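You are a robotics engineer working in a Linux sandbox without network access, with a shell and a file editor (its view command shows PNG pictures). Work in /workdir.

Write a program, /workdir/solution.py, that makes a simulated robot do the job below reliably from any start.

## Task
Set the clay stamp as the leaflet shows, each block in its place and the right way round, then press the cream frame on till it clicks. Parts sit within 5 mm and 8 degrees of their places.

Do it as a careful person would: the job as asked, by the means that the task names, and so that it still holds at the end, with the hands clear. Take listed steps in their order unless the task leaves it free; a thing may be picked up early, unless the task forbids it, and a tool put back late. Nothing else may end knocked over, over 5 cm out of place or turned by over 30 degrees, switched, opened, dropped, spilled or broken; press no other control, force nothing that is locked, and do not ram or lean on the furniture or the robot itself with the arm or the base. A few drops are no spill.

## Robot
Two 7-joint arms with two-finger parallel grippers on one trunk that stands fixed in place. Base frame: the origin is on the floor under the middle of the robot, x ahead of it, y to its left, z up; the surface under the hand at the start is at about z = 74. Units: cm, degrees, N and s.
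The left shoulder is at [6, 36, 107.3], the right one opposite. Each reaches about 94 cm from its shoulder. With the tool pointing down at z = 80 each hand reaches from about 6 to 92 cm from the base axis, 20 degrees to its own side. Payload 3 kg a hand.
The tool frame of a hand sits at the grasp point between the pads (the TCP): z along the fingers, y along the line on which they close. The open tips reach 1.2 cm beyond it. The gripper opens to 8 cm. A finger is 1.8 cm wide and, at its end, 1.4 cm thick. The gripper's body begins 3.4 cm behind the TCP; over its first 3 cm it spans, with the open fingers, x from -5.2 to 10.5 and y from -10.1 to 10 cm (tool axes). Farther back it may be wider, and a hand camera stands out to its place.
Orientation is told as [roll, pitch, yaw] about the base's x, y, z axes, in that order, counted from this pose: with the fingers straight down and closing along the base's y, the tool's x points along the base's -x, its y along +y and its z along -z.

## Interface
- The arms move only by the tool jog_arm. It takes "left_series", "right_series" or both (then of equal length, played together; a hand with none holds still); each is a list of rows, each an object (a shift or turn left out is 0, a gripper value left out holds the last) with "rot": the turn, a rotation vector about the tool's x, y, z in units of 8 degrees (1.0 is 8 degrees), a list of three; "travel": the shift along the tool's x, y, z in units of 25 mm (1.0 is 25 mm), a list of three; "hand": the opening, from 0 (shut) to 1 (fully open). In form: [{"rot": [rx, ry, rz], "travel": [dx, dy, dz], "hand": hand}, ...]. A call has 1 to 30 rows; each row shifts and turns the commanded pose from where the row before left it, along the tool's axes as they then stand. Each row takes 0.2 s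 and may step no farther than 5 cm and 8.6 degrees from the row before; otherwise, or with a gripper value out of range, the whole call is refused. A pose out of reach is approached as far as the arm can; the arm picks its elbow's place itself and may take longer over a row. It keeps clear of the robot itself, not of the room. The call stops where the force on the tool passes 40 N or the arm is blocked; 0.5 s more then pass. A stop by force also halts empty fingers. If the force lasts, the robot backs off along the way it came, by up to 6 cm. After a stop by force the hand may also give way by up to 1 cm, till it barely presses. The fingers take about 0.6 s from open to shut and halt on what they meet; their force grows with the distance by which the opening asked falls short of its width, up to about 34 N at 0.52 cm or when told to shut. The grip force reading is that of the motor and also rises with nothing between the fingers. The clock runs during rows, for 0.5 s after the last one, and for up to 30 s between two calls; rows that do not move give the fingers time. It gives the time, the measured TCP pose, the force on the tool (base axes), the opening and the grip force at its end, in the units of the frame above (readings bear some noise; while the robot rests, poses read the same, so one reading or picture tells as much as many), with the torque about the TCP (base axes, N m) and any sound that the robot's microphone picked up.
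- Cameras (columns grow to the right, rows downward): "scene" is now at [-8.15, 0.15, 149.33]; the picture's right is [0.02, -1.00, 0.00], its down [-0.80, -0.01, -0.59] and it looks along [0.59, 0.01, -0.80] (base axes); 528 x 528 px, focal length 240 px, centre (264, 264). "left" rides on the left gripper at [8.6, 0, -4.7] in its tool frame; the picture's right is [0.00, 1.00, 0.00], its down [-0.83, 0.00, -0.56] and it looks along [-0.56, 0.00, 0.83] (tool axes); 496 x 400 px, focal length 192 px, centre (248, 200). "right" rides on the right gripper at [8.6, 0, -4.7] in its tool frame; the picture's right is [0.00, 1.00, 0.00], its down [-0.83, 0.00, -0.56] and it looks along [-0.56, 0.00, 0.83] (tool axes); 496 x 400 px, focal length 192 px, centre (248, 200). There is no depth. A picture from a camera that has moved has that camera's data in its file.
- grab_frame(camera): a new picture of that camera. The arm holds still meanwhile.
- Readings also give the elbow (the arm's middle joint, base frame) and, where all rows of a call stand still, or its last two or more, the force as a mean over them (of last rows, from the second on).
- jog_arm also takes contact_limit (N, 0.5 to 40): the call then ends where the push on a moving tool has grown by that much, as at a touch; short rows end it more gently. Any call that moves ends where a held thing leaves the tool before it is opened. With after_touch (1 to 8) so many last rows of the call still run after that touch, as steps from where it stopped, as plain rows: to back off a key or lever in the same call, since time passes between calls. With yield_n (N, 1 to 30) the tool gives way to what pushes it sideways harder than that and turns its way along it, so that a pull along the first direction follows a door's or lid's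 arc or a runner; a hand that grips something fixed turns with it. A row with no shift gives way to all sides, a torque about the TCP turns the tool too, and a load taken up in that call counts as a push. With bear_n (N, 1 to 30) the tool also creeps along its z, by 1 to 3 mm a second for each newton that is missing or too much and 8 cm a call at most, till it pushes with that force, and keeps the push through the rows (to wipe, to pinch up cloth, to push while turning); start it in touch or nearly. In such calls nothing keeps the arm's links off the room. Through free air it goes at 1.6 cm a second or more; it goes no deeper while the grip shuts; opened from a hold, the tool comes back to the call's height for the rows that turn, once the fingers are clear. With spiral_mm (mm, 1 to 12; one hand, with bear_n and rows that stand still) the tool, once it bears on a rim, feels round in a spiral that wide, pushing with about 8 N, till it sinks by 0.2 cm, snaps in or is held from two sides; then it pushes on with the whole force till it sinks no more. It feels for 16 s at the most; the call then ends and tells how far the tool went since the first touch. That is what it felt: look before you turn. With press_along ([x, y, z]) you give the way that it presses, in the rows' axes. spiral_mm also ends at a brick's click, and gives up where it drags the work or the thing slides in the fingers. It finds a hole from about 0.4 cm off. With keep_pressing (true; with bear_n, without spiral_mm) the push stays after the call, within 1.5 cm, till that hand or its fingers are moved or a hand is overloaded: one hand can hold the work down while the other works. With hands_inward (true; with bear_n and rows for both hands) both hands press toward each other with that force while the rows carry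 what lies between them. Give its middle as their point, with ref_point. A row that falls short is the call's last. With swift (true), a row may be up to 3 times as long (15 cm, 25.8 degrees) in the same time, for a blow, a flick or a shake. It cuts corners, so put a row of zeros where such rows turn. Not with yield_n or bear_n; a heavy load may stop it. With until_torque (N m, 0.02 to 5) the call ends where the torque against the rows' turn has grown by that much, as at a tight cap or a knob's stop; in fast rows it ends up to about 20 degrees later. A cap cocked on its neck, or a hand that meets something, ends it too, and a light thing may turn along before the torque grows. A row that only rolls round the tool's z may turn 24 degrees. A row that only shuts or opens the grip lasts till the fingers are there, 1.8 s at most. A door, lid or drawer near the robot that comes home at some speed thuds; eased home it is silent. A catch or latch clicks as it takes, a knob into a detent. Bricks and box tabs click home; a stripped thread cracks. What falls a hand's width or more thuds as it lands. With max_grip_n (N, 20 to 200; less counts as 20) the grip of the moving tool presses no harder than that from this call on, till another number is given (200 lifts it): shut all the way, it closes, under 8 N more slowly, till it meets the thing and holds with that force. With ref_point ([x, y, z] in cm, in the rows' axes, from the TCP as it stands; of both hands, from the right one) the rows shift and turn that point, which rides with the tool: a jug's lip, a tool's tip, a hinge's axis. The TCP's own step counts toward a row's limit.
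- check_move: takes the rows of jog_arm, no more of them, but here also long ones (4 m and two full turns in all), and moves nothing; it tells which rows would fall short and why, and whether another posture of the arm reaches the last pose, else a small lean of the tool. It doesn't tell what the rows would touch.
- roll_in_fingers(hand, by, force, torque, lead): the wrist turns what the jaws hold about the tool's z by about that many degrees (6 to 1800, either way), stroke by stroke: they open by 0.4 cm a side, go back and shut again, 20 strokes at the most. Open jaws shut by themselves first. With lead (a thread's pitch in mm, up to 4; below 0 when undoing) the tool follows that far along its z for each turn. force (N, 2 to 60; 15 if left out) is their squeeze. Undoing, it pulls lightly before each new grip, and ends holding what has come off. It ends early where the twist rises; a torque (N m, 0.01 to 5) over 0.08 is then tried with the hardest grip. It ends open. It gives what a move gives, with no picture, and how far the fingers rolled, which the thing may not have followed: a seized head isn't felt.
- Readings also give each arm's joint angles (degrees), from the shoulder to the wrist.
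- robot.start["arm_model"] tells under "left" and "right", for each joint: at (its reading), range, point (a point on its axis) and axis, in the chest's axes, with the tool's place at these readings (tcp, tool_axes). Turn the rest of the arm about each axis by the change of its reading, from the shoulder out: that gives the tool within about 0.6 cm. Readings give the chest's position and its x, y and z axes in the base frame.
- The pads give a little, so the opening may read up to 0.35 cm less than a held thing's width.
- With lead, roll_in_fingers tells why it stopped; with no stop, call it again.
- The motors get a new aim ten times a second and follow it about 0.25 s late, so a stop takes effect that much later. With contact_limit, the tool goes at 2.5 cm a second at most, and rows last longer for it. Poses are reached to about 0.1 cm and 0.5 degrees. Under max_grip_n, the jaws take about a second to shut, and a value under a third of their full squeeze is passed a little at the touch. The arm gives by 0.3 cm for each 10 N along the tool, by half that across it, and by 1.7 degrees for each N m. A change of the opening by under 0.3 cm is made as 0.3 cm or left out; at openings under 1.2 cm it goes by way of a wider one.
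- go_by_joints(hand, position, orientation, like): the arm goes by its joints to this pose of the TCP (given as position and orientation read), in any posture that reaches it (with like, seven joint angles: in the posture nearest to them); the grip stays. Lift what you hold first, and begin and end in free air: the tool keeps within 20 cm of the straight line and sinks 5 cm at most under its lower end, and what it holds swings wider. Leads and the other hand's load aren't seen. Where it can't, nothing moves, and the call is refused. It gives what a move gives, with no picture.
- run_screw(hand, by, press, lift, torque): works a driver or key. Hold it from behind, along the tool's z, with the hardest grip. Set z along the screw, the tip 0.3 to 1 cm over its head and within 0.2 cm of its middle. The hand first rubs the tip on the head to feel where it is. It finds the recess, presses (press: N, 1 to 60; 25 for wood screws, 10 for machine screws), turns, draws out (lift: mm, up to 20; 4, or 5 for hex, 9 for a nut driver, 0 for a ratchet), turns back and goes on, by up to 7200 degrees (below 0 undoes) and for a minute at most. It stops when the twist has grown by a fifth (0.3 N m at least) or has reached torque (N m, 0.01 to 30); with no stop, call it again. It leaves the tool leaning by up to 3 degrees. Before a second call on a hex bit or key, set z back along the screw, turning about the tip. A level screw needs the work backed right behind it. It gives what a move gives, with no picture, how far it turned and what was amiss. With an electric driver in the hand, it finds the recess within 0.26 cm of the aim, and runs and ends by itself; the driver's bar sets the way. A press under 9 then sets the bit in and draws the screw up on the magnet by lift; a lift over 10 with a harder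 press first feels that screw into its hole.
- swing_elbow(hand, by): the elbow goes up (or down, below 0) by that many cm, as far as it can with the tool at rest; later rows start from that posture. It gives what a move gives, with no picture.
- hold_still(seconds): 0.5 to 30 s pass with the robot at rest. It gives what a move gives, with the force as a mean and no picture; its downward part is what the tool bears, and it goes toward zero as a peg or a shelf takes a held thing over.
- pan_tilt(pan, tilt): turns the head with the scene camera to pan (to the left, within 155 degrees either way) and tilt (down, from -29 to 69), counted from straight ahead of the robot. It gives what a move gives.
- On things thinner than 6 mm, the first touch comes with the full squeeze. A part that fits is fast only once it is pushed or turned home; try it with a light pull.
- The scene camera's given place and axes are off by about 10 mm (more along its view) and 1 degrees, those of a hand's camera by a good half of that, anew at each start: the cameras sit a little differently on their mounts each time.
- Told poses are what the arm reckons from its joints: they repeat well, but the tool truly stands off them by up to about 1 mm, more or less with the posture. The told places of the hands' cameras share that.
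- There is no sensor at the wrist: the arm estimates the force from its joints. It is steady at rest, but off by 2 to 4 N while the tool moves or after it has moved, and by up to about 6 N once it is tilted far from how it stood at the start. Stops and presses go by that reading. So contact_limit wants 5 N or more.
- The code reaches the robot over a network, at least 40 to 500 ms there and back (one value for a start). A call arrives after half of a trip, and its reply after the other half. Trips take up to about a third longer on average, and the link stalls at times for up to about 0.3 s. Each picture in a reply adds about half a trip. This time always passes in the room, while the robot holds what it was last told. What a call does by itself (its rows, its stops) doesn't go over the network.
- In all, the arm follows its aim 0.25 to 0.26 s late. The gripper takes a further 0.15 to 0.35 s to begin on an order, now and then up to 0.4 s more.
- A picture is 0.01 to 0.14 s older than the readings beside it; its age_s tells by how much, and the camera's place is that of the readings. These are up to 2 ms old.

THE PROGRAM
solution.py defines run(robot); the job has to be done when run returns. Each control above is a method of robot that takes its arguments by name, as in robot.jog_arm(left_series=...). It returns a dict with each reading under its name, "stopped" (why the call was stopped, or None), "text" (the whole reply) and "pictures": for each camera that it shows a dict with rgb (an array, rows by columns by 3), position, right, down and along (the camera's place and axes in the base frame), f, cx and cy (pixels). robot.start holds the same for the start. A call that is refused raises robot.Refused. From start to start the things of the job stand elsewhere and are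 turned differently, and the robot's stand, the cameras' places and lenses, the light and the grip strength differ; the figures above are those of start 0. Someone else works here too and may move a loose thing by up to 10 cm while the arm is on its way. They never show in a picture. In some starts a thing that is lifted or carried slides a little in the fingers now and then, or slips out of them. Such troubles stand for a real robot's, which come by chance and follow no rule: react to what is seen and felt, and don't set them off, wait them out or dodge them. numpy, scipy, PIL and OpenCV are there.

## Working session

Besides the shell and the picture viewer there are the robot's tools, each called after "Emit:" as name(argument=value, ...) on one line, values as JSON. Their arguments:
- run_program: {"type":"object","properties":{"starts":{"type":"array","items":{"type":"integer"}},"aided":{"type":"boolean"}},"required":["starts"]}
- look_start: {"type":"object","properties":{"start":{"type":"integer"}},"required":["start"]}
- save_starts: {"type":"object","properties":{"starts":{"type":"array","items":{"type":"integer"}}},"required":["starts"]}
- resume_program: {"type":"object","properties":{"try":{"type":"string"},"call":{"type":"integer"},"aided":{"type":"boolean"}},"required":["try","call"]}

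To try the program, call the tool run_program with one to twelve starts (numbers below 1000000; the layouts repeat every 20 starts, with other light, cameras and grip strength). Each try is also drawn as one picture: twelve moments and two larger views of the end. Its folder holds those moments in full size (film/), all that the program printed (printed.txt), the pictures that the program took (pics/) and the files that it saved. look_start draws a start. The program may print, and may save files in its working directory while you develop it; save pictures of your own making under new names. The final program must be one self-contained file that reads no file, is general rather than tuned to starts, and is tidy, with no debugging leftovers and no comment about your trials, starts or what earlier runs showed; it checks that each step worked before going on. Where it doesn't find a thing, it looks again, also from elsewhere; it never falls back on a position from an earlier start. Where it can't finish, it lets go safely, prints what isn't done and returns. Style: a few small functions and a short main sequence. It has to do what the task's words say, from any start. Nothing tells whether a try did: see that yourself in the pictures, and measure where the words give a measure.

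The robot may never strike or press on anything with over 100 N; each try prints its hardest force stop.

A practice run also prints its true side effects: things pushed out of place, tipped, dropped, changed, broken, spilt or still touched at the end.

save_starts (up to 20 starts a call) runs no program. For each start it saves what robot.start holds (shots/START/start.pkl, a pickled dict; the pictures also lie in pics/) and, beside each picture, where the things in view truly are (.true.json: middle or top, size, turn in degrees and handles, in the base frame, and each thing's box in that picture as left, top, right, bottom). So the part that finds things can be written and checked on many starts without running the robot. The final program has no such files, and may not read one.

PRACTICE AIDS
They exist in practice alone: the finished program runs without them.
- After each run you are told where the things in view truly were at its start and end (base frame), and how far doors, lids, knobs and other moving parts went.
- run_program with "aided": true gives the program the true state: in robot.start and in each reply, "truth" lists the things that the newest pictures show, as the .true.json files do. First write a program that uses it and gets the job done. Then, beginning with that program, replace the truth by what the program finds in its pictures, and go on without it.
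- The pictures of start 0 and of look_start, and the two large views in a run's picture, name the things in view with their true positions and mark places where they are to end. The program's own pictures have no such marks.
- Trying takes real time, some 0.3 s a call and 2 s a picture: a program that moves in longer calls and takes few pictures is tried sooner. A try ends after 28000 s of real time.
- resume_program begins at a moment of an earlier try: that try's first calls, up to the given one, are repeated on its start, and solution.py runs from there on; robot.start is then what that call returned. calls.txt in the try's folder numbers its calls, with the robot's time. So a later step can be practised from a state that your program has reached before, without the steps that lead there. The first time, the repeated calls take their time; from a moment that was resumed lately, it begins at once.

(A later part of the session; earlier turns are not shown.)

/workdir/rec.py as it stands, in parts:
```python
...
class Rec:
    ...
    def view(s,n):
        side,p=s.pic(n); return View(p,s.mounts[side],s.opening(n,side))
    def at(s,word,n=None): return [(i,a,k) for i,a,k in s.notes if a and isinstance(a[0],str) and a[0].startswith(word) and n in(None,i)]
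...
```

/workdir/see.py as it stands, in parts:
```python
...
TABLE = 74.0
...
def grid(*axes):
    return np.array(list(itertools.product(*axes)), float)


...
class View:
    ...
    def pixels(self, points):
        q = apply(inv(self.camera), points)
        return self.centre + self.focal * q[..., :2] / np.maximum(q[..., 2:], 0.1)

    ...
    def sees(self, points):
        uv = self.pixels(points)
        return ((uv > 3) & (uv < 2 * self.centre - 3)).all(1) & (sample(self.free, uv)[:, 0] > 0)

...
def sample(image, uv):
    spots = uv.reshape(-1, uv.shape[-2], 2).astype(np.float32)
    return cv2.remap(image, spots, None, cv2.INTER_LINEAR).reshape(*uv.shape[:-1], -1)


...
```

View /workdir/tmp/a.png

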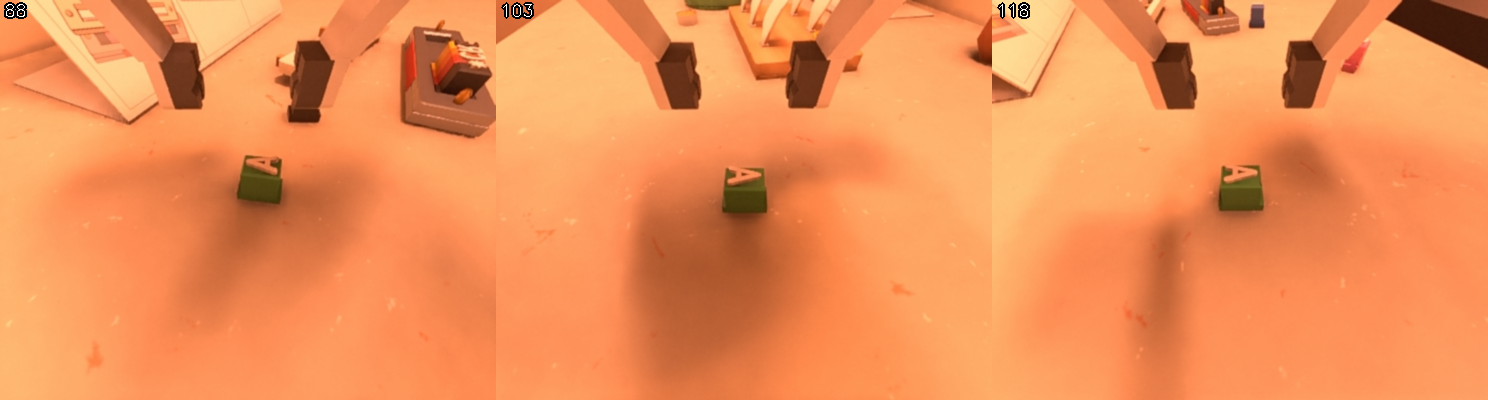

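```bash
cd /workdir && cat act.py job.py
```

```text
from see import *  # dev


# ---------------------------------------------------------------- the arms

DOWN = np.diag([-1.0, 1, -1, 1])
HAND = np.vstack([grid((-2.2, 2.2), np.linspace(-10.1, 10.1, 15), [-3.4]), grid((-5.2, 9), (-1.7, 0, 1.7), [-4.6]),
                  box(.1, 1.6, -7, -6, x=10.5), box(3, 10.3, -10, -6)])
FINGER = np.vstack([grid((-.93, 0, .93), (0, .7, 1.4), (1.2, 0)), grid((-1, 0, 1), (1.6, 2.6), [-2])])


class Trouble(Exception):
    """A step did not work out."""


class Awkward(Trouble):
    """A thing can't be taken properly as it lies."""


def raised(T, by):
    return shift(z=by) @ T


def heading(T):
    return np.degrees(np.arctan2(-T[0, 1], T[1, 1]))


def outline(corners):
    """Points all over the middle plane of a box."""
    xs, ys = (np.linspace(a, b, int(b - a) + 2) for a, b in zip(corners[0, :2], corners[-1, :2]))
    return grid(xs, ys, [corners[-1, 2] / 2])


def wrap(angle):
    return (angle + 180) % 360 - 180


def apart(A, B):
    """The distance and the angle between two poses."""
    return norm(A[:3, 3] - B[:3, 3]), np.degrees(Rotation.from_matrix(A[:3, :3].T @ B[:3, :3]).magnitude())


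def clearance(points, solids):
    """How far the points stay outside all these solids."""
    gaps = (np.maximum(corners.min(0) - local, local - corners.max(0)).max(1).min()
            for place, boxes in solids for local in [apply(inv(place), points)] for corners in boxes)
    return min(gaps, default=np.inf)


class Arm:
    def __init__(self, robot, name, side):
        self.robot, self.name, self.side, self.reading = robot, name, side, robot.start
        self.shoulder = np.array([6, 36 * side, 107.3])
        self.home, self.other_home = (shift(40, 42 * s, 100) @ DOWN for s in (side, -side))
        self.aim, self.mounts, self.clicked = self.tool(), None, False
        self.load = self.grip = self.width = None

    def read(self, key):
        return self.reading[f"{self.name}_{key}"]

    def tool(self):
        return pose(self.read("position"), self.read("orientation")) @ DOWN

    def twist(self, T):
        """How far the last joint stands from the middle of its range."""
        x, y, _ = T[:3, 3] - self.shoulder
        return wrap(heading(T) - np.degrees(np.arctan2(y, x)) + 45 * self.side)

    def strain(self, T, utmost=False):
        """A cost for holding the tool at this pose; infinite if it is out of easy reach, or of the utmost one."""
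        wrist = apply(T, (0, 0, -20.7)) - self.shoulder
        along = wrist @ T[:3, 2]
        stretch, twist = np.hypot(along, np.sqrt(wrist @ wrist - along ** 2) - 8.8), abs(self.twist(T))
        if stretch > (71.7 if utmost else 70.3) or twist > 157 or norm((T - self.other_home)[:2, 3]) < 22:
            return np.inf
        return max(stretch - 64, 0) / 4 + max(stretch - 70.3, 0) * 8 + max(twist - 120, 0) / 40

    def way(self, goals, step=4.5):
        """Poses from the present aim through the goals, turning the way round that the wrist allows."""
        poses = [self.aim]
        for goal in goals:
            start = poses[-1]
            turn = self.twist(goal) - self.twist(start)
            turn += wrap(heading(goal) - heading(start) - turn)
            rest = Rotation.from_matrix((shift(yaw=turn) @ start)[:3, :3].T @ goal[:3, :3]).as_rotvec()
            count = int(max(apart(start, goal)[0] / step, (abs(turn) + np.degrees(norm(rest))) / 8)) + 1
            for t in np.arange(1, count + 1) / count:
                T = shift(yaw=turn * t) @ start
                T[:3, :3] = T[:3, :3] @ Rotation.from_rotvec(rest * t).as_matrix()
                T[:3, 3] = start[:3, 3] + t * (goal[:3, 3] - start[:3, 3])
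                poses.append(T)
        return poses

    def jog(self, rows, **how):
        self.reading = self.robot.jog_arm(**{f"{self.name}_series": rows}, **how)
        self.clicked |= any(sound in str(self.reading.get("heard")) for sound in ("snap", "click"))
        return not self.reading["stopped"]

    def move(self, *goals, step=4.5, opening=None, **how):
        """Moves through the goals. Tells whether it got there; only a guarded move may end short."""
        poses = self.way(goals, step)
        rows = [{"travel": (d[:3, 3] / 2.5).tolist(),
                 "rot": (Rotation.from_matrix(d[:3, :3]).as_rotvec(degrees=True) / 8).tolist()}
                for d in (inv(a) @ b for a, b in zip(poses, poses[1:]))]
        if opening:
            rows[0]["hand"] = opening / 8
        arrived = all(self.jog(rows[i:i + 30], **how) for i in range(0, len(rows), 30))
        distance, angle = apart(self.tool(), poses[-1])
        note("move", self.name, parts(poses[-1] @ DOWN), "err", parts(inv(poses[-1]) @ self.tool()), "F", self.read("force"), self.read("opening"), self.read("joint angles"), self.reading["stopped"], self.reading.get("heard"))  # dev
        arrived = arrived and distance < 1 and angle < 4
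        self.aim = poses[-1] if arrived else self.tool()
        if not arrived and not how:
            raise (Trouble if self.load else Awkward)(self.reading["stopped"] or "the hand fell short of its aim")
        return arrived

    def straighten(self):
        """Goes home by the joints, to the posture with the elbow up and the wrist untwisted."""
        x, y, z, *turn = parts(self.home @ DOWN).tolist()
        self.move(raised(self.aim, max(z - 5 - self.aim[2, 3], 0)), contact_limit=20)
        self.reading = self.robot.go_by_joints(hand=self.name, position=[x, y, z], orientation=turn,
                                               like=[-10 * self.side, -31, 0, 160, 0, 51, -10 * self.side])
        self.aim = self.tool()
        note("straighten", self.read("joint angles"), parts(inv(self.home) @ self.tool()))  # dev

    def fingers(self, opening):
        self.jog([{"hand": opening / 8}])
        note("fingers", self.read("opening"), self.read("grip_force"), self.read("force"), self.reading["stopped"], self.reading.get("heard"))  # dev
        return self.read("opening")

    def picture(self):
        return self.robot.grab_frame(camera=self.name)["pictures"][self.name]

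    def look(self):
        view = View(self.picture(), self.mounts, self.read("opening"))
        note("look", self.name, "tool-aim", parts(inv(self.aim) @ view.tool), "tool-reading", parts(inv(self.tool()) @ view.tool), view=view)  # dev
        self.aim = view.tool
        return view


# ---------------------------------------------------------------- what is known of the table

WORD = ["star", "O", "V", "I", "T", "A", "E", "R", "C", "star"]
ORDER = [9, 8, 7, 6, 5, 0, 1, 2, 3, 4]
DARK = {k for k, name in enumerate(WORD) if name in ("star", "E")}
SLOTS = [shift(x=np.sign(k - 4.5) * (8.18 - 1.78 * min(k, 9 - k)) if k != 4 else -.89, z=1.2) for k in range(10)]
SEAT = shift(z=2.1)
BLOCK_BOX, BED_BOX, FRAME_BOX = box(.89, 1.5, 0, 3.15), box(11.6, 3, 0, 2), box(11.6, 2.5, 0, 1.2)
UPRIGHT = [np.eye(4)]
TIPPED = [shift(z=.89, pitch=90) @ shift(z=-1.5), shift(z=1.37, roll=98.5) @ shift(z=-1.5)]
ON_EDGE = [shift(z=.3, roll=roll, pitch=pitch) for roll, pitch in ((0, 15), (0, -15), (15, 0), (-15, 0))]
LOOKOUTS = [(42, 12, 101, 12), (50, 22, 103, 25), (66, 20, 102, 10), (58, 12, 98, -10)]


class Thing:
    """A loose part: its name, its pose and the box round it."""

    def __init__(self, name, place):
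        self.name, self.place, self.box = name, place, FRAME_BOX if name == "frame" else BLOCK_BOX

    def middle(self):
        return apply(self.place, self.box.mean(0))


class Scene:
    def __init__(self, robot):
        self.arms = [Arm(robot, "left", 1), Arm(robot, "right", -1)]
        self.leaflet = self.bed = self.frame = self.rest = None
        self.blocks, self.filled, self.tried = [], set(), []
        self.dice = np.random.default_rng(0)

    def backdrop(self):
        return [(self.leaflet @ shift(roll=-25.1), [box(21, 4, 0, 29.3, y=4)])] if self.leaflet is not None else []

    def stamp(self):
        return [(self.bed, [BED_BOX]), *((self.bed @ SLOTS[k], [BLOCK_BOX]) for k in self.filled)]

    def solids(self, but):
        return self.backdrop() + self.stamp() + [(t.place, [t.box]) for t in (self.frame, *self.blocks) if t is not but]

    def travel(self, arm, goal, opening=None):
        """Takes a hand to a pose in free air, round the leaflet and with the other hand out of the way."""
        for other in self.arms:
            if other is not arm and goal is not arm.home and apart(other.aim, other.home)[0] > 2:
                self.park(other)
        if abs(arm.read("joint angles")[2]) > 35 and arm.load is None and goal is not arm.home:
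            self.park(arm)
        bulk = HAND if arm.load is None else np.vstack([HAND, apply(inv(arm.grip), arm.load.box)])
        goals = [goal]
        if min(clearance(apply(T, bulk), self.backdrop()) for T in arm.way(goals, 2)) < 0.2:
            goals = [shift(x=min(58 - T[0, 3], 0)) @ T for T in (arm.aim, goal)] + goals
        arm.move(*goals, step=3 if arm.load else 4.5, opening=opening)

    def park(self, arm):
        with contextlib.suppress(Awkward):
            self.travel(arm, arm.home, 8)
        if abs(arm.read("joint angles")[2]) > 20 or apart(arm.aim, arm.home)[0] > 1:
            arm.straighten()

    def reach(self, poses, opening):
        """Takes a hand to whichever of these poses is easiest. Gives its arm."""
        cost, arm, T = min(((arm.strain(T) + lean(T) / 8 + apart(arm.aim, T)[0] / 100, arm, T)
                            for arm in self.arms for T in poses if clearance(apply(T, HAND), self.backdrop()) > 0.5),
                           key=lambda t: t[0], default=[np.inf] * 3)
        if cost == np.inf:
            raise Trouble("no hand can reach there")
        self.travel(arm, T, opening)
        return arm

    def look_at_bed(self, back, reach):
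        """Takes the bed's pose anew from a view across it, with the hand this far back from its middle."""
        view = self.reach([self.bed @ shift(z=10, yaw=turn) @ shift(x=0.15 * tilt - back, pitch=tilt) @ DOWN
                           for turn in (90, -90) for tilt in (0, -20)], 8).look()
        self.refit_bed(view, reach)
        return view

    def frame_on_bed(self):
        rim = apply(self.frame.place, outline(FRAME_BOX))
        return len(self.filled) == 10 and clearance(rim, [(self.bed, [box(11.6, 3, 0, 9)])]) < 0.5

    def frame_seated(self):
        return (abs(apply(inv(self.bed @ SEAT) @ self.frame.place, FRAME_BOX)) < (12.8, 3.5, 2)).all()

    def crowds(self, spot):
        """Whether a block with its middle here lies on or against the bed or the frame."""
        return clearance([spot], [(self.bed, [BED_BOX]), (self.frame.place, [FRAME_BOX])]) < 2

    def mask(self, view):
        """Blanks out what could be mistaken for a block on the table."""
        view.cover(self.leaflet, SHEET)
        for place, (corners,) in self.stamp():
            view.cover(place, corners)

    def blots(self, view, name, level=0.5):
        """The solid patches of a block's colour in a close view, whatever it lies on, and their strengths."""
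        view.cover(self.leaflet, SHEET)
        for k in self.filled & DARK:
            view.cover(self.bed @ SLOTS[k], BLOCK_BOX)
        return patches(view, name, level, 0.8)

    def clutter(self, view):
        """The spot where a sharp edge crosses the free part of the channel's floor, if any: something lies there."""
        free = [x for x in np.arange(-8.5, 8.5, .2) if all(abs(x - SLOTS[k][0, 3]) > 1.5 for k in self.filled)]
        floor = apply(self.bed, grid(free or [0], [0], [1.2]))
        edges = floor[1:][norm(np.diff(sample(view.tone, view.pixels(floor)), axis=0), axis=1) > 0.3]
        return [edges.mean(0)] if len(edges) else []

    def look_round(self, arm):
        """Views of the table from a few places, a little different each time; the first also calibrate the camera."""
        pictures, tools = [], []
        for x, y, z, pitch in LOOKOUTS + self.dice.uniform(-2, 2, (len(LOOKOUTS), 4)):
            self.travel(arm, shift(x, y * arm.side, z, pitch=pitch) @ DOWN, 8)
            pictures.append(arm.picture())
            tools.append(arm.tool())
        if arm.mounts is None:
            mounts, share = calibrate(pictures, tools)
            note("mount", *[parts(inv(CAMERA) @ m) for m in mounts], share, **{arm.name + "_mount": mounts})  # dev
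            if share < 0.5:
                raise Trouble(f"the {arm.name} camera does not show its fingers clearly")
            arm.mounts = mounts
        return [View(picture, arm.mounts, 8) for picture in pictures]

    def survey(self):
        """Looks over the whole table and finds everything afresh."""
        views = [view for arm in self.arms for view in self.look_round(arm)]
        self.leaflet = find_leaflet(views)
        note("leaflet", parts(self.leaflet), 1.0)  # dev
        for view in views:
            view.cover(self.leaflet, SHEET)
        bed, frame = find_long_parts(views)
        self.frame = Thing("frame", frame)
        note("frame", parts(self.frame.place))  # dev
        self.rest = frame if self.rest is None else self.rest
        if not self.frame_on_bed():
            self.find_blocks(views, self.find_row(bed))

    def find_row(self, bed):
        """Reads the row where it was, if it is well begun and still there, else in the bed near this pose."""
        with contextlib.suppress(Trouble):
            if len(self.filled) > 3:
                return self.read_row()
        self.bed = bed
        self.bed = stripe_side(self.look_at_bed(4, 3), self.bed)
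        note("bed", parts(self.bed))  # dev
        return self.read_row()

    def find_blocks(self, views, close_view):
        """Finds the blocks that are still to be set, in views of the table and a close one of the bed."""
        self.blocks, wanted = [], [WORD[k] for k in ORDER if k not in self.filled]
        for view in views:
            self.mask(view)
        for name in dict.fromkeys(wanted):
            votes = [(shift(*spot[:2], TABLE), strength - (0.55 if name == "star" else 0.3))
                     for spot, strength in self.blots(close_view, name) if clearance([spot], self.stamp()) < 2]
            votes += [(shift(*spot[:2], TABLE), 0.15) for spot in self.clutter(close_view)]
            for rests, reach, chance in ((UPRIGHT, 91.5, 0.3), (UPRIGHT + TIPPED, 100, 0.5)):
                sightings = [find_block(view, name, spot, rests)
                             for view in views for spot, _ in patches(view, name) if norm(spot[:2]) < reach]
                votes += [(place, likeness - chance) for place, likeness in sightings]
                if len(elect(votes, 0.5)) >= wanted.count(name):
                    break
            self.blocks += [Thing(name, place) for place in elect(votes, 0.1, self.tried)[:wanted.count(name)]]
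        note("blocks", *[x for b in self.blocks for x in (b.name, parts(b.place)[[0, 1, 2, 5]])])  # dev

    def read_row(self):
        """Checks which places in the bed hold their block, the right way round and with no gap. Gives the view."""
< truncated lines 306-399 >
...yaw, pitch, width, y == 0 and pitch > -20,
                       abs(along - 1.5) / 2 + 8 * height)
    for yaw, end, pitch in itertools.product((90, 270), (10.38, -10.38), (0, 12, -12)):
        yield Grip((end, 0, 0.15 + tips(pitch)), yaw, pitch, 2.45, False, 6)


def grip_cost(arm, grip, place, solids):
    """The cost of holding a thing so at this pose; infinite if the hand can't be there."""
    T = place @ grip.tool
    cost = arm.strain(T, not grip.final) + lean(T) / 8 + grip.cost
    if cost < np.inf:
        hand, fingers = apply(T, HAND), apply(T, grip.fingers)
        room = min(clearance(hand, solids) - 0.4, hand[:, 2].min() - TABLE - 0.4, clearance(fingers, solids) + 0.05)
        cost = cost + 0.2 / (room + 0.1) if room > 0 and fingers[:, 2].min() > TABLE else np.inf
    return cost + apart(arm.aim, T)[0] / 200 + abs(arm.twist(T) - arm.twist(arm.aim)) / 600


def free_spots(scene, thing):
    """Poses on the bare table, within easy reach, at which a thing can be set down; the nearest first."""
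    solids, rim = scene.solids(thing) + [(scene.rest, [box(10, 4, -1, 1)])], outline(thing.box)
    yaws = heading(thing.place) + np.arange(0, 360, 45)
    spots = [shift(x, y, TABLE, yaw=yaw) for x, y, yaw in grid(range(46, 72, 4), range(-40, 41, 4), yaws)]
    spots.sort(key=lambda T: np.dot(apart(T, thing.place), (1, 0.1)))
    return (T for T in spots if clearance(apply(T, rim), solids) > 3.5)


def plan(scene, thing, grips, goal):
    """The arm, the grip and the thing's pose for the next move, and where to: the goal or else a better spot."""
    solids, holds = scene.solids(thing), list(itertools.product(scene.arms, grips))
    halves = [shift(yaw=yaw) for yaw in ((0, 180) if thing.name in ("frame", "star", "O", "I") else (0,))]
    picks = [(grip_cost(arm, grip, thing.place @ half, solids), arm, grip, half)
             for arm, grip in holds for half in halves]
    picks = sorted((pick for pick in picks if pick[0] < np.inf), key=lambda t: t[0])
    puts = {(arm, grip): grip_cost(arm, grip, goal, scene.backdrop()) for arm, grip in holds if grip.final}
    direct = [(cost + puts.get((arm, grip), np.inf), arm, grip, half) for cost, arm, grip, half in picks]
    cost, arm, grip, half = min(direct, key=lambda t: t[0], default=[np.inf] * 4)
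    if cost < np.inf:
        return arm, grip, thing.place @ half, goal
    easiest = sorted((hold for hold in puts if puts[hold] < np.inf), key=puts.get)[:4]
    handy = (spot for spot in free_spots(scene, thing)
             if any(arm.strain(spot @ half @ grip.tool) < 0.6 for arm, grip in easiest for half in halves))
    spots = list(itertools.islice(handy, 150))
    tilts = UPRIGHT + (ON_EDGE if thing is not scene.frame else [])
    for tilt, (_, arm, grip, half), spot in itertools.product(tilts, picks, spots):
        if grip_cost(arm, grip, spot @ tilt @ half, solids) < np.inf:
            return arm, grip, thing.place @ half, spot @ tilt @ half
    raise Awkward(f"no hand can take the {thing.name}")
from act import *  # dev


# ---------------------------------------------------------------- handling the parts

HOVER = 6.2
ATTEMPTS = 15


def sight(scene, arm, thing):
    """Looks at a thing from above and takes its exact pose, even if it has been moved."""
    view = arm.look()
    if thing is scene.frame:
        thing.place, share = home_in(FRAME, thing.place, view, FRAME_SLACK, 1)
        note("sight frame", parts(thing.place), share)  # dev
        if share < 0.45:
            raise Trouble("the frame is not where it was")
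        return
    scene.mask(view)
    spots = [thing.middle(), *(spot for spot, _ in patches(view, thing.name) if 1 < norm(spot - thing.middle()) < 13)]
    sightings = [find_block(view, thing.name, spot, UPRIGHT) for spot in spots]
    if max(likeness for _, likeness in sightings) < 0.7:
        sightings += [find_block(view, thing.name, spot, TIPPED) for spot in spots]
    place, likeness = max(sightings, key=lambda t: t[1] - apart(t[0], thing.place)[0] / 60)
    note("sight", thing.name, *[f"{l:.2f}@{p[:3, 3].round(1)} up {p[2, 2]:.1f} {heading(p):.0f}" for p, l in sorted(sightings, key=lambda t: -t[1])[:2]])  # dev
    if likeness < 0.32:
        raise Awkward(f"the {thing.name} block does not stand where it was")
    thing.place = place


def grasp(arm, thing, grip, place):
    """Comes down on a thing, shuts the fingers and lifts it."""
    T, up = place @ grip.tool, place[:3, 2] if place[2, 2] > 0.5 else np.eye(3)[2]
    arm.move(pose((HOVER - 2) * up) @ T, opening=grip.opening)
    arm.move(T, step=0.5, contact_limit=9)
    if apart(arm.aim, T)[0] < 0.4 and abs(arm.fingers(0) + 0.1 - grip.width) < grip.play:
        arm.load, arm.grip, arm.width = thing, grip.tool, arm.read("opening")
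    else:
        arm.fingers(grip.opening)
    arm.move(raised(T, HOVER), step=2)
    if arm.load is None:
        raise Awkward(f"the fingers missed the {thing.name}")


def take(scene, thing, grips, goal):
    """Picks a thing up. Gives the arm and the pose that the thing can be brought to."""
    seen_by = None
    for looks in range(6):
        arm, grip, place, to = plan(scene, thing, grips, goal)
        hover = raised(place @ grip.tool, HOVER)
        note("plan", thing.name, arm.name, parts(grip.tool @ DOWN), "direct" if to is goal else parts(to))  # dev
        there = arm is seen_by and np.all(np.less(apart(arm.aim, hover), (2, 25)))
        if not there:
            scene.travel(arm, hover, grip.opening)
        if there or (arm is seen_by and looks > 2):
            grasp(arm, thing, grip, place)
            return arm, to
        sight(scene, arm, thing)
        seen_by = arm
    raise Awkward(f"no steady view of the {thing.name}")


def spot_from_above(scene, block):
    """Takes a block's spot anew, going by its colour from right above."""
    over = [shift(*block.middle()[:2], TABLE + 12, yaw=yaw) @ shift(x=8) @ DOWN for yaw in range(0, 360, 45)]
    view = scene.reach(over, 8).look()
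    near = [(spot, strength - distance / 10) for level in (0.5, 0.3)
            for spot, strength in scene.blots(view, block.name, level)
            for distance in [norm(spot - block.middle())] if distance < 4]
    note("blots", block.name, *[f"{s:.2f}@{p[:2].round(1)}" for p, s in near])  # dev
    if not near and not scene.crowds(block.middle()):
        raise Trouble(f"the {block.name} block is not where it was")
    spot, _ = max(near, key=lambda t: t[1], default=(block.middle(), 0))
    block.place = shift(*spot[:2], TABLE, yaw=heading(scene.bed if scene.crowds(spot) else block.place))


def take_roughly(scene, block):
    """Picks a block up however it lies. Gives the arm and a roomy spot to set it down at."""
    scene.tried.append(block.place)
    for _ in range(2):
        spot_from_above(scene, block)
    solids = scene.solids(block)
    cost, arm, grip = min(((grip_cost(arm, grip, block.place, solids) + scene.dice.random(), arm, grip)
                           for grip in rough_grips() for arm in scene.arms), key=lambda t: t[0])
    if cost == np.inf:
        raise Trouble(f"no hand can reach the {block.name}")
    spots = scene.dice.choice(list(free_spots(scene, block)), 60)
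    to = max(spots, key=lambda T: clearance([T[:3, 3]], solids) - grip_cost(arm, grip, T, solids))
    note("plan rough", block.name, arm.name, parts(grip.tool @ DOWN), parts(inv(scene.bed) @ block.place)[:2], parts(to))  # dev
    scene.travel(arm, raised(block.place @ grip.tool, HOVER), grip.opening)
    grasp(arm, block, grip, block.place)
    arm.grip = raised(grip.tool, 0.1 - apply(grip.tool, grip.fingers)[:, 2].min())
    return arm, to


def check_hold(arm):
    """Looks at what the hand holds and notes how it sits in the fingers."""
    if abs(arm.read("opening") - arm.width) > 0.3:
        raise Trouble(f"the {arm.load.name} left the fingers")
    view = arm.look()
    place = (held_frame if arm.load.name == "frame" else held_block)(view, view.tool @ inv(arm.grip))
    if place is None:
        raise Trouble(f"the {arm.load.name} has shifted in the fingers")
    note("hold", arm.load.name, parts(arm.grip @ inv(view.tool) @ place), 1)  # dev
    arm.grip = inv(place) @ view.tool
    return view


def release(arm):
    arm.load = None
    arm.fingers(arm.width + 1)
    arm.move(raised(arm.aim, HOVER), step=2)


def set_down(scene, arm, spot):
    scene.travel(arm, raised(spot @ arm.grip, HOVER))
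    arm.move(raised(spot @ arm.grip, 0.05), step=0.3, contact_limit=7)
    place = arm.aim @ inv(arm.grip)
    arm.load.place = shift(*place[:2, 3], TABLE, yaw=heading(place))
    release(arm)


def fetch(scene, thing, grips, goal):
    """Gets a thing into a hand that can bring it to the goal, by way of a better spot if need be."""
    for _ in range(6):
        try:
            arm, to = take(scene, thing, grips, goal)
        except Awkward:
            note("AWKWARD", __import__("sys").exc_info()[1])  # dev
            if thing is scene.frame:
                raise
            arm, to = take_roughly(scene, thing)
        if to is goal:
            return arm
        set_down(scene, arm, to)
    raise Trouble(f"found no grip to place the {thing.name} with")


def line_up(scene, arm, seat):
    """Takes the bed's pose and the load's from one picture: from over the row for the frame, else from beside it."""
    T = seat @ arm.grip
    if arm.load is scene.frame:
        scene.travel(arm, raised(scene.bed @ T, 4.6))
        scene.refit_row(check_hold(arm))
    else:
        toward_camera, side = np.sign(T[0, 0]), np.sign(apply(inv(scene.bed), arm.shoulder)[1])
        scene.travel(arm, scene.bed @ shift(toward_camera * max(3 - toward_camera * T[0, 3], 0), 7 * side, 4.8) @ T)
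        view = check_hold(arm)
        view.cover(view.tool @ inv(arm.grip), BLOCK_BOX)
        scene.refit_bed(view)


def lower_in(scene, arm, seat, short):
    """Lowers the load till it is at most this much short of a pose on the bed, feeling about if it meets an edge."""
    for along in (0, 0.15, -0.15):
        line_up(scene, arm, seat)
        for aside in (0, 0.12, -0.12, 0.24, -0.24, 0.36, -0.36):
            goal = scene.bed @ shift(along, aside) @ seat @ arm.grip
            arm.move(raised(goal, short + 0.9 if aside else 4.8), step=3)
            arm.move(goal, step=0.3, contact_limit=8)
            note("lowered", aside, parts(inv(scene.bed @ seat) @ arm.tool() @ inv(arm.grip)))  # dev
            height = arm.aim[2, 3] - goal[2, 3]
            if height < short:
                return
            if height > short + 0.6:
                break
        arm.look()  # dev
        arm.move(raised(arm.aim, 4.8 - height), step=2)
    raise Trouble(f"the {arm.load.name} did not go in")


def set_block(scene, k):
    """Lowers a block into the channel a little short of its place, then slides it up to its neighbour."""
    outward = 1 if k > 4 else -1
    ahead = 0 if k - outward in scene.filled else outward
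    block = next((block for block in scene.blocks if block.name == WORD[k]), None)
    if block is None:
        raise Trouble(f"the {WORD[k]} block was not found")
    entry = SLOTS[k] @ shift(x=-0.55 * ahead, z=0.15)
    arm = fetch(scene, block, list(block_grips(ahead)), scene.bed @ entry)
    lower_in(scene, arm, entry, 0.3)
    for push in (5, 7, 9):
        short = -ahead * parts(inv(scene.bed @ SLOTS[k]) @ arm.aim @ inv(arm.grip))[0]
        if short > 0.25:
            arm.move(pose((short + 0.4) * ahead * scene.bed[:3, 0]) @ arm.aim, step=0.11, contact_limit=push)
            note("slid", k, parts(inv(scene.bed @ SLOTS[k]) @ arm.tool() @ inv(arm.grip)))  # dev
    release(arm)
    scene.blocks.remove(block)
    scene.filled.add(k)


def set_row(scene):
    """Clears away blocks that lie on or against the bed, sets those that are missing and checks the row."""
    for block in scene.blocks:
        if scene.crowds(block.middle()):
            set_down(scene, *take_roughly(scene, block))
    for k in ORDER:
        if k not in scene.filled:
            set_block(scene, k)
    scene.read_row()
    if len(scene.filled) < 10:
        raise Trouble("the row is not right")


def press(arm):
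    arm.move(raised(arm.aim, -3.2), step=0.11, contact_limit=32)
    note("press", arm.clicked, arm.tool()[2, 3])  # dev


def set_frame(scene):
    """Lowers the frame over the blocks on to the pins and presses it down."""
    arm = fetch(scene, scene.frame, list(frame_grips()), scene.bed @ SEAT)
    lower_in(scene, arm, SEAT, 1.1)
    press(arm)
    release(arm)


def press_home(scene):
    """Presses on the frame's rails with the fingertips, at one place after another, until it has clicked."""
    for along in (0, 5, -5, 0):
        if not any(arm.clicked for arm in scene.arms):
            over = [shift(along, z=10, pitch=pitch, yaw=yaw) @ DOWN for yaw in (0, 180) for pitch in (0, 12, -12)]
            arm = scene.reach([scene.bed @ T for T in over], 3.1)
            hover = inv(scene.bed) @ arm.aim
            scene.refit_row(arm.look())
            arm.move(scene.bed @ hover, scene.bed @ raised(hover, -4.3), step=1.5)
            press(arm)
            arm.move(scene.bed @ hover, step=2)
    if not any(arm.clicked for arm in scene.arms):
        raise Trouble("the frame has not clicked")


def let_go(scene):
    """Raises the hands and puts down what they hold."""
    for arm in scene.arms:
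        if arm.aim[2, 3] < TABLE + 8:
            arm.move(raised(arm.aim, TABLE + 8.5 - arm.aim[2, 3]), step=2)
        if arm.load and arm.read("opening") > 0.5:
            solids = scene.solids(arm.load)
            set_down(scene, arm, min(free_spots(scene, arm.load), key=lambda T: arm.strain(T @ arm.grip) > 1
                                     or clearance(apply(T @ arm.grip, HAND), solids) < 0.5))
        arm.load = None


def set_stamp(scene):
    scene.survey()
    if not scene.frame_on_bed():
        set_row(scene)
        set_frame(scene)
    elif not scene.frame_seated():
        take(scene, scene.frame, list(frame_grips()), scene.bed @ SEAT)
        raise Trouble("the frame lay askew on the bed")
    press_home(scene)


def run(robot):
    scene = Scene(robot)
    for _ in range(ATTEMPTS):
        try:
            let_go(scene)
            set_stamp(scene)
            break
        except Exception as trouble:
            print("Looking afresh:", trouble)
            note("TROUBLE", trouble if isinstance(trouble, Trouble) else __import__("traceback").format_exc())  # dev
            [arm.look() for arm in scene.arms if apart(arm.aim, arm.home)[0] > 3 and arm.mounts is not None]  # dev
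    else:
        missing = [f"the {WORD[k]} block in place {k + 1}" for k in ORDER if k not in scene.filled]
        print("Not done:", ", ".join([*missing, "the frame pressed on till it clicks"]))
    with contextlib.suppress(Trouble, robot.Refused):
        let_go(scene)
        for arm in scene.arms:
            scene.park(arm)
```

```bash
cd /workdir && sed -n 300,402p act.py
```

```text
                    break
            self.blocks += [Thing(name, place) for place in elect(votes, 0.1, self.tried)[:wanted.count(name)]]
        note("blocks", *[x for b in self.blocks for x in (b.name, parts(b.place)[[0, 1, 2, 5]])])  # dev

    def read_row(self):
        """Checks which places in the bed hold their block, the right way round and with no gap. Gives the view."""
        view, known, filled = self.look_at_bed(-5, 0.6), self.filled | {-1, 10}, set()
        for k, name in enumerate(WORD):
            match, x, _ = read_sign(view, self.bed @ SLOTS[k], name, 0.35)
            flipped, *_ = read_sign(view, self.bed @ SLOTS[k] @ shift(yaw=180), name, 0.35)
            least = max(0.6 if name == "star" else 0.5, flipped - 0.05)
            if (k in known or {k - 1, k + 1} <= known) and match > least and abs(x) < 0.48:
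                filled.add(k)
            if match > .45 or k in known: note("row", name, match, flipped, x, k in filled)  # dev
        if len(self.filled - filled) > 3:
            raise Trouble("the row is not where it was")
        self.filled = filled
        return view

    def refit_bed(self, view, reach=0.6):
        """Takes the bed's pose anew: first across it, then along it within this reach."""
        bed, shape = self.bed, Shape(BED_LINES, BED.boxes + [apply(SLOTS[k], BLOCK_BOX) for k in self.filled])
        for starts in (grid([0], np.arange(-.8, .9, .2)), grid(np.arange(-reach, reach + .1, .2), [0])):
            fits = [fit(shape, bed @ shift(*start), [view], FLAT_SLACK) for start in starts]
            bed, share = max(fits, key=lambda t: t[1])
        note("refit bed", parts(inv(self.bed) @ bed), share)  # dev
        if share < 0.38:
            raise Trouble("the bed is not where it was")
        self.bed = bed

    def refit_row(self, view):
        """Takes the bed's pose anew from the signs of the full row, seen lengthwise through the frame's window."""
        signs = [(slot[0, 3], *read_sign(view, self.bed @ slot, name, 0.6))
                 for name, slot in zip(WORD, SLOTS) if name != "E"]
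        note("signs", np.array(signs)[:, 1:].T.round(2).tolist())  # dev
        along, _, dx, dy = np.reshape([sign for sign in signs if sign[1] > 0.6], (-1, 4)).T
        if len(along) < 4:
            raise Trouble("the row is not where it was")
        slope, across = siegelslopes(dy, along)
        nearest = np.argsort(abs(along - apply(inv(self.bed), view.camera[:3, 3])[0]))[:4]
        note("refit by signs", dx[nearest].mean(), across, np.degrees(slope))  # dev
        self.bed = self.bed @ shift(dx[nearest].mean(), across, yaw=np.degrees(slope))


def elect(votes, least, tried=()):
    """Merges weighted sightings that lie close together. Gives the poses with at least this support, the best first;
    one that has been tried before counts for less."""
    found = []
    for place, _ in sorted(votes, key=lambda t: -t[1]):
        if all(apart(place, other)[0] > 3.5 for _, other in found):
            found.append((sum(max(weight, 0) for other, weight in votes if apart(place, other)[0] < 2), place))
    note("locate", *[f"{s:.2f}@{parts(p)[:3].round()}" for s, p in found if s > 0])  # dev
    found.sort(key=lambda t: -t[0] / 2 ** sum(apart(t[1], other)[0] < 2.5 for other in tried))
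    return [place for support, place in found if support > least]


# ---------------------------------------------------------------- choosing a grip

class Grip:
    """A way to hold a thing: the tool's pose on it, the width held, and whether it will do for the final move."""

    def __init__(self, at, yaw, pitch, width, final, cost=0, play=0.3):
        self.tool, self.final, self.cost = pose(at, (0, pitch, yaw)) @ DOWN, final, cost
        self.width, self.play, self.opening = width, play, width + 2 * play + (1.4 if width > 4 else 0.6)
        self.fingers = np.vstack([(FINGER + (0, gap / 2, 0)) * (1, side, 1)
                                  for gap in (self.opening, width) for side in (-1, 1)])


def tips(pitch):
    """How far under the TCP the fingers reach when the tool leans."""
    return 1.2 * np.cos(np.radians(pitch)) + 0.93 * abs(np.sin(np.radians(pitch)))


def block_grips(ahead):
    """Grips on a block that is to be slid this way along its x, with the fingers behind its leading face;
    then steep ones, to right a fallen block and to fetch one from far off."""
    for yaw, pitch in itertools.product((0, 90, 180, 270), (0, 15, -15, 30, -30, 42, -42)):
        across_y = yaw % 180 == 0
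        yield Grip((-ahead * across_y * (0.2 + 0.012 * abs(pitch)), 0, 1.1 + tips(pitch)), yaw, pitch,
                   2.4 if across_y else 1.78, across_y and abs(pitch) < 20)
    for yaw, pitch in itertools.product((0, 90, 180, 270), (48, -48)):
        yield Grip(apply(shift(z=1.9, pitch=pitch, yaw=yaw), (0, 0, 1)), yaw, pitch, 1.78 if yaw % 180 else 2.4, False)
    for yaw, back in itertools.product(range(0, 360, 15), (0.5, 0.9, 1.3)):
        yield Grip(apply(shift(yaw=yaw), (back, 0, 2.9)), yaw, 48, 2.5, False,
                   6 * back + abs(wrap(4 * yaw)) / 20, play=1)


def rough_grips():
    """Wide grips on a block that may lie any way up; the lower and the nearer to its middle, the better."""
    offsets, heights = (0, .4, -.4, .8, -.8), (.35, 1.55, 2.4, 2.8, 4.75)
    for yaw, pitch, off, height in grid(range(0, 360, 45), (0, 25, -25), offsets, heights):
        yield Grip(apply(shift(yaw=yaw), (off, 0, height + tips(pitch))), yaw, pitch, 3, True,
                   2 * (height + abs(off)) + yaw % 90 / 20 + (yaw % 180 == 90) * 1.5, play=1.5)


def frame_grips():
    """Grips across the whole frame, to set it with, and on one rail or end bar, to move it with."""
    for yaw, along, pitch, height in itertools.product((0, 180), (1.5, 4, -2), (0, 12, -12, 25, -25), (0.15, 0.45)):
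        for y, width in ((0, 5), (1.89, 1.22), (-1.89, 1.22)):
            yield Grip((along if yaw else -along, y, height + tips(pitch)), yaw, pitch, width, y == 0 and pitch > -20,
                       abs(along - 1.5) / 2 + 8 * height)
    for yaw, end, pitch in itertools.product((90, 270), (10.38, -10.38), (0, 12, -12)):
        yield Grip((end, 0, 0.15 + tips(pitch)), yaw, pitch, 2.45, False, 6)
```

```bash
cd /workdir && cat > b1.py <<'E'
from rec import *
r=Rec('034_start410')
for n,(u,v) in [(88,(260,188)),(103,(248,200)),(118,(249,198))]:
    w=r.view(n); l,c=w.colours
    spots = grid(range(28, 90, 2), range(-45, 45, 2), [TABLE]); spots=spots[w.sees(spots)]
    print(n,'table',np.median(sample(w.rgb,w.pixels(spots)),axis=0))
    for (a,b) in [(u,v),(u,v+8),(u,v-10),(u-14,v-20),(u+14,v-16),(u,v+30),(u+30,v)]:
        cc=c[b-1:b+2,a-1:a+2].mean()
        print('  ',(a,b),w.rgb[b,a].round(),round(np.angle(cc,deg=True)),round(abs(cc),2),round(float(l[b,a]),2))
E
python b1.py; cat a9.py | head -60; ls runs | tail -60
```

```text
88 table [254.37 132.49  70.41]
   (260, 188) [167.  74.  34.] 48 0.13 -0.5
   (260, 196) [158.  70.  33.] 42 0.11 -0.54
   (260, 178) [170.  75.  35.] 47 0.13 -0.49
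   (246, 168) [165.  72.  33.] 48 0.14 -0.52
   (274, 172) [190.  85.  42.] 41 0.12 -0.37
   (260, 218) [180.  81.  40.] 38 0.1 -0.41
   (290, 188) [212.  96.  48.] 41 0.11 -0.26
103 table [254.15 124.09  65.61]
   (248, 200) [54. 42.  7.] 146 0.39 -1.25
   (248, 208) [58. 48.  7.] 147 0.43 -1.18
   (248, 190) [48. 36.  5.] 145 0.38 -1.35
   (234, 180) [124.  52.  20.] 66 0.15 -0.77
   (262, 184) [99. 41. 17.] 64 0.08 -0.94
   (248, 230) [229. 113.  61.] 73 0.03 -0.08
   (278, 200) [176.  80.  40.] 27 0.03 -0.38
118 table [254.5  158.67  86.32]
   (249, 198) [65. 51. 10.] 120 0.35 -1.24
   (249, 206) [68. 56. 12.] 123 0.35 -1.18
   (249, 188) [112.  58.  28.] 52 0.14 -0.85
   (235, 178) [188.  87.  45.] 31 0.22 -0.46
   (263, 182) [170.  79.  40.] 30 0.21 -0.55
   (249, 228) [158.  57.  18.] 48 0.4 -0.85
   (279, 198) [207.  94.  47.] 36 0.24 -0.4
from rec import *
import glob,os
from multiprocessing import Pool
SL=(1,.1,.3,.5,2,.3)
def multi(v,place):
    return max((fit(FRAME,place@shift(z=z,pitch=p),[v],SL,(10,6,4,3,2)) for z,p in grid((0,.25,-.25),(0,1.2,-1.2))),key=lambda t:t[1])
def multi2(v,place):
    place,m=fit(FRAME,place,[v],SL,(10,6,4,3,2))
    return max((fit(FRAME,place@shift(z=z,pitch=p),[v],SL,(4,3,2)) for z,p in grid((0,.2,-.2),(0,1,-1))),key=lambda t:t[1])
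def one(d):
    r=Rec(os.path.basename(d)); out=[]; tool=None
    for i,a,k in r.notes:
        if a[0]=='plan' and a[1]=='frame': tool=shift(*a[3])@inv(DOWN)
        if a[0]=='hold' and a[1]=='frame':
            v=r.view(i); place=v.tool@inv(tool)
            res=[fit(FRAME,place,[v],SL,(10,6,4,3,2)),multi(v,place),multi2(v,place)]
            out.append((os.path.basename(d),i,[np.append(parts(inv(place)@p),m) for p,m in res]))
    return out
if __name__=='__main__':
    with Pool(2) as p: al=[x for o in p.map(one,sorted(glob.glob('runs/02[6-8]_*')+glob.glob('runs/030*'))) for x in o]
    for j in range(3):
        e=np.array([x[2][j] for x in al]); print(len(e),'mean',e.mean(0).round(2),'sd',e.std(0).round(2),'min share',np.sort(e[:,6])[:4].round(2))
    for x in al:
        if x[2][2][6]-x[2][0][6]>.04 or x[2][1][6]-x[2][0][6]>.04: print(x[:2],*[y.round(2) for y in x[2]],sep='\n   ')
026_start102
026_start104
026_start107
026_start110
026_start111
026_start112
026_start115
026_start116
026_start117
027_start120
027_start123
027_start125
027_start126
027_start128
027_start129
027_start133
027_start134
027_start138
027_start139
028_start141
028_start142
028_start144
028_start146
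028_start147
028_start150
028_start151
028_start152
028_start154
028_start156
028_start157
028_start158
029_start150
030_start61
030_start65
030_start67
030_start70
030_start72
030_start79
031_start200
031_start221
031_start242
031_start263
031_start284
031_start305
031_start326
031_start347
031_start368
031_start389
032_start389
033_start389
034_start410
034_start431
034_start452
034_start473
034_start494
034_start515
034_start536
034_start557
034_start578
034_start599
```

```bash
cd /workdir && ls shots | wc -l; ls shots | tr '\n' ' '; ls shots/1 shots/1/pics; cat data2.py | head -80; python - <<'E'
from rec import *
r=Rec('034_start410')
for i,a,k in r.at('sight')[:14]: print(i,a)
E
```

```text
20
0 1 10 11 12 13 14 15 16 17 18 19 2 3 4 5 6 7 8 9 shots/1:
pics
start.pkl

shots/1/pics:
000_left.json
000_left.png
000_left.true.json
000_right.json
000_right.png
000_right.true.json
000_scene.json
000_scene.png
000_scene.true.json
import pickle,glob,sys,time
from act import *
np.set_printoptions(suppress=True,linewidth=200,precision=2)
def survey(s): return pickle.load(open(glob.glob(f'/workdir/runs/00[56]_start{s}/explore.pkl')[0],'rb'))
def truth(d):
    th={}
    for r in d.values():
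        for t in r['truth']: th[(t['name'],tuple(t['centre']))]=t
    return list(th.values())
def wrapto(a,m): return (a+m/2)%m-m/2
def sviews(d):
    vs=[];ms={}
    for side in('left','right'):
        pics=[d[f'{side}_s{k}']['pictures'][side] for k in 'BCA']
        ms[side]=calibrate(pics,[pose(d[f'{side}_s{k}'][side+'_position'],d[f'{side}_s{k}'][side+'_orientation'])@DOWN if side+'_position' in d[f'{side}_s{k}'] else View(d[f'{side}_s{k}']['pictures'][side],(CAMERA,CAMERA),None).tool for k in 'BCA']); vs+=[View(p,ms[side][0],8) for p in pics]
    return vs,ms
def draw(v,items=(),k=2,crop=None,solids=(),mask=False):
    im=(255*(np.clip(v.rgb[...,::-1],0,255)/255)**.8)
    if mask: im[v.free==0]=im[v.free==0]*(1,.6,1)
    im=cv2.resize(im.astype(np.uint8),None,fx=k,fy=k,interpolation=cv2.INTER_CUBIC)
    for shape,place in items:
        if isinstance(shape,Shape): P=apply(place,shape.points); P=P[v.sees(P,[(place,shape.boxes),*solids])]
        else: P=apply(place,shape)
        for u,w in (v.pixels(P)+.5)*k-.5: cv2.circle(im,(int(round(u*8)),int(round(w*8))),6,(0,255,0),-1,cv2.LINE_AA,3)
    if crop is not None:
        c,(w,h)=crop; u,t=((v.pixels(np.array(c,float))+.5)*k); im=cv2.getRectSubPix(im,(w,h),(float(u),float(t)))
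    return np.ascontiguousarray(im[::-1,::-1])
def sheet(ims,n,f='tmp/a.png'):
    ims=list(ims); ims+=[ims[0]*0]*(-len(ims)%n)
    cv2.imwrite('/workdir/'+f,np.vstack([np.hstack(ims[i:i+n]) for i in range(0,len(ims),n)]))

def overlay(v,name,P,w=240):
    p=Patch(v,name,apply(P,(0,0,1.5))); k=w/p.size.max(); big=lambda a:cv2.resize(a,None,fx=k,fy=k,interpolation=cv2.INTER_CUBIC)
    (x,y),(a,b)=p.corner,p.size
    im=big((255*(np.clip(v.rgb[y:y+b,x:x+a,::-1],0,255)/255)**.7*(1-(1-p.valid[...,None])*(0,.25,0))).astype(np.uint8))
    e=(big(p.draw(P)[0])>.5).astype(np.uint8); im[(e-cv2.erode(e,np.ones((3,3))))>0]=(0,255,0)
    out=np.zeros((w,w,3),np.uint8); out[:im.shape[0],:im.shape[1]]=im[:w,:w]
    return np.ascontiguousarray(out[::-1,::-1])
27 ['sight', 'star', '0.79@[ 76.2 -33.5  74. ] up 1.0 126']
42 ['sight', 'C', '0.89@[ 56.  -32.5  74. ] up 1.0 123']
58 ['sight', 'R', '0.78@[62.9 21.3 74. ] up 1.0 119']
72 ['sight', 'E', '0.75@[ 75.3 -24.5  74. ] up 1.0 -112']
88 ['sight', 'A', '0.03@[76.8 20.2 74.9] up 0.0 112', '0.03@[76.8 20.2 74.9] up 0.0 112']
103 ['sight', 'A', '0.20@[70.  40.3 74. ] up 1.0 -98', '0.09@[71.4 40.  75.6] up -0.1 79']
118 ['sight', 'A', '0.01@[70. 40. 74.] up 1.0 79', '0.00@[70.3 39.5 74.9] up 0.0 95']
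145 ['sight', 'A', '0.00@[70.9 41.4 74. ] up 1.0 97', '0.00@[69.6 39.6 74.9] up 0.0 82']
160 ['sight', 'A', '0.01@[69.6 39.9 74. ] up 1.0 33', '0.01@[70.4 40.4 74.9] up 0.0 -143']
188 ['sight', 'A', '0.00@[70.9 40.9 74. ] up 1.0 -149', '0.00@[69.8 39.3 74.9] up 0.0 41']
203 ['sight', 'A', '0.17@[70.  36.1 74. ] up 1.0 -87', '0.09@[69.7 36.6 74.9] up 0.0 -73']
221 ['sight', 'A', '0.30@[70.2 40.2 74. ] up 1.0 50', '0.14@[71.2 39.3 75.6] up -0.1 49']
236 ['sight', 'A', '0.01@[65.8 39.7 74. ] up 1.0 171', '0.01@[66.3 39.8 74.9] up 0.0 -174']
251 ['sight', 'A', '0.28@[70.3 40.3 74. ] up 1.0 53', '0.13@[69.8 39.6 74.9] up 0.0 52']
```

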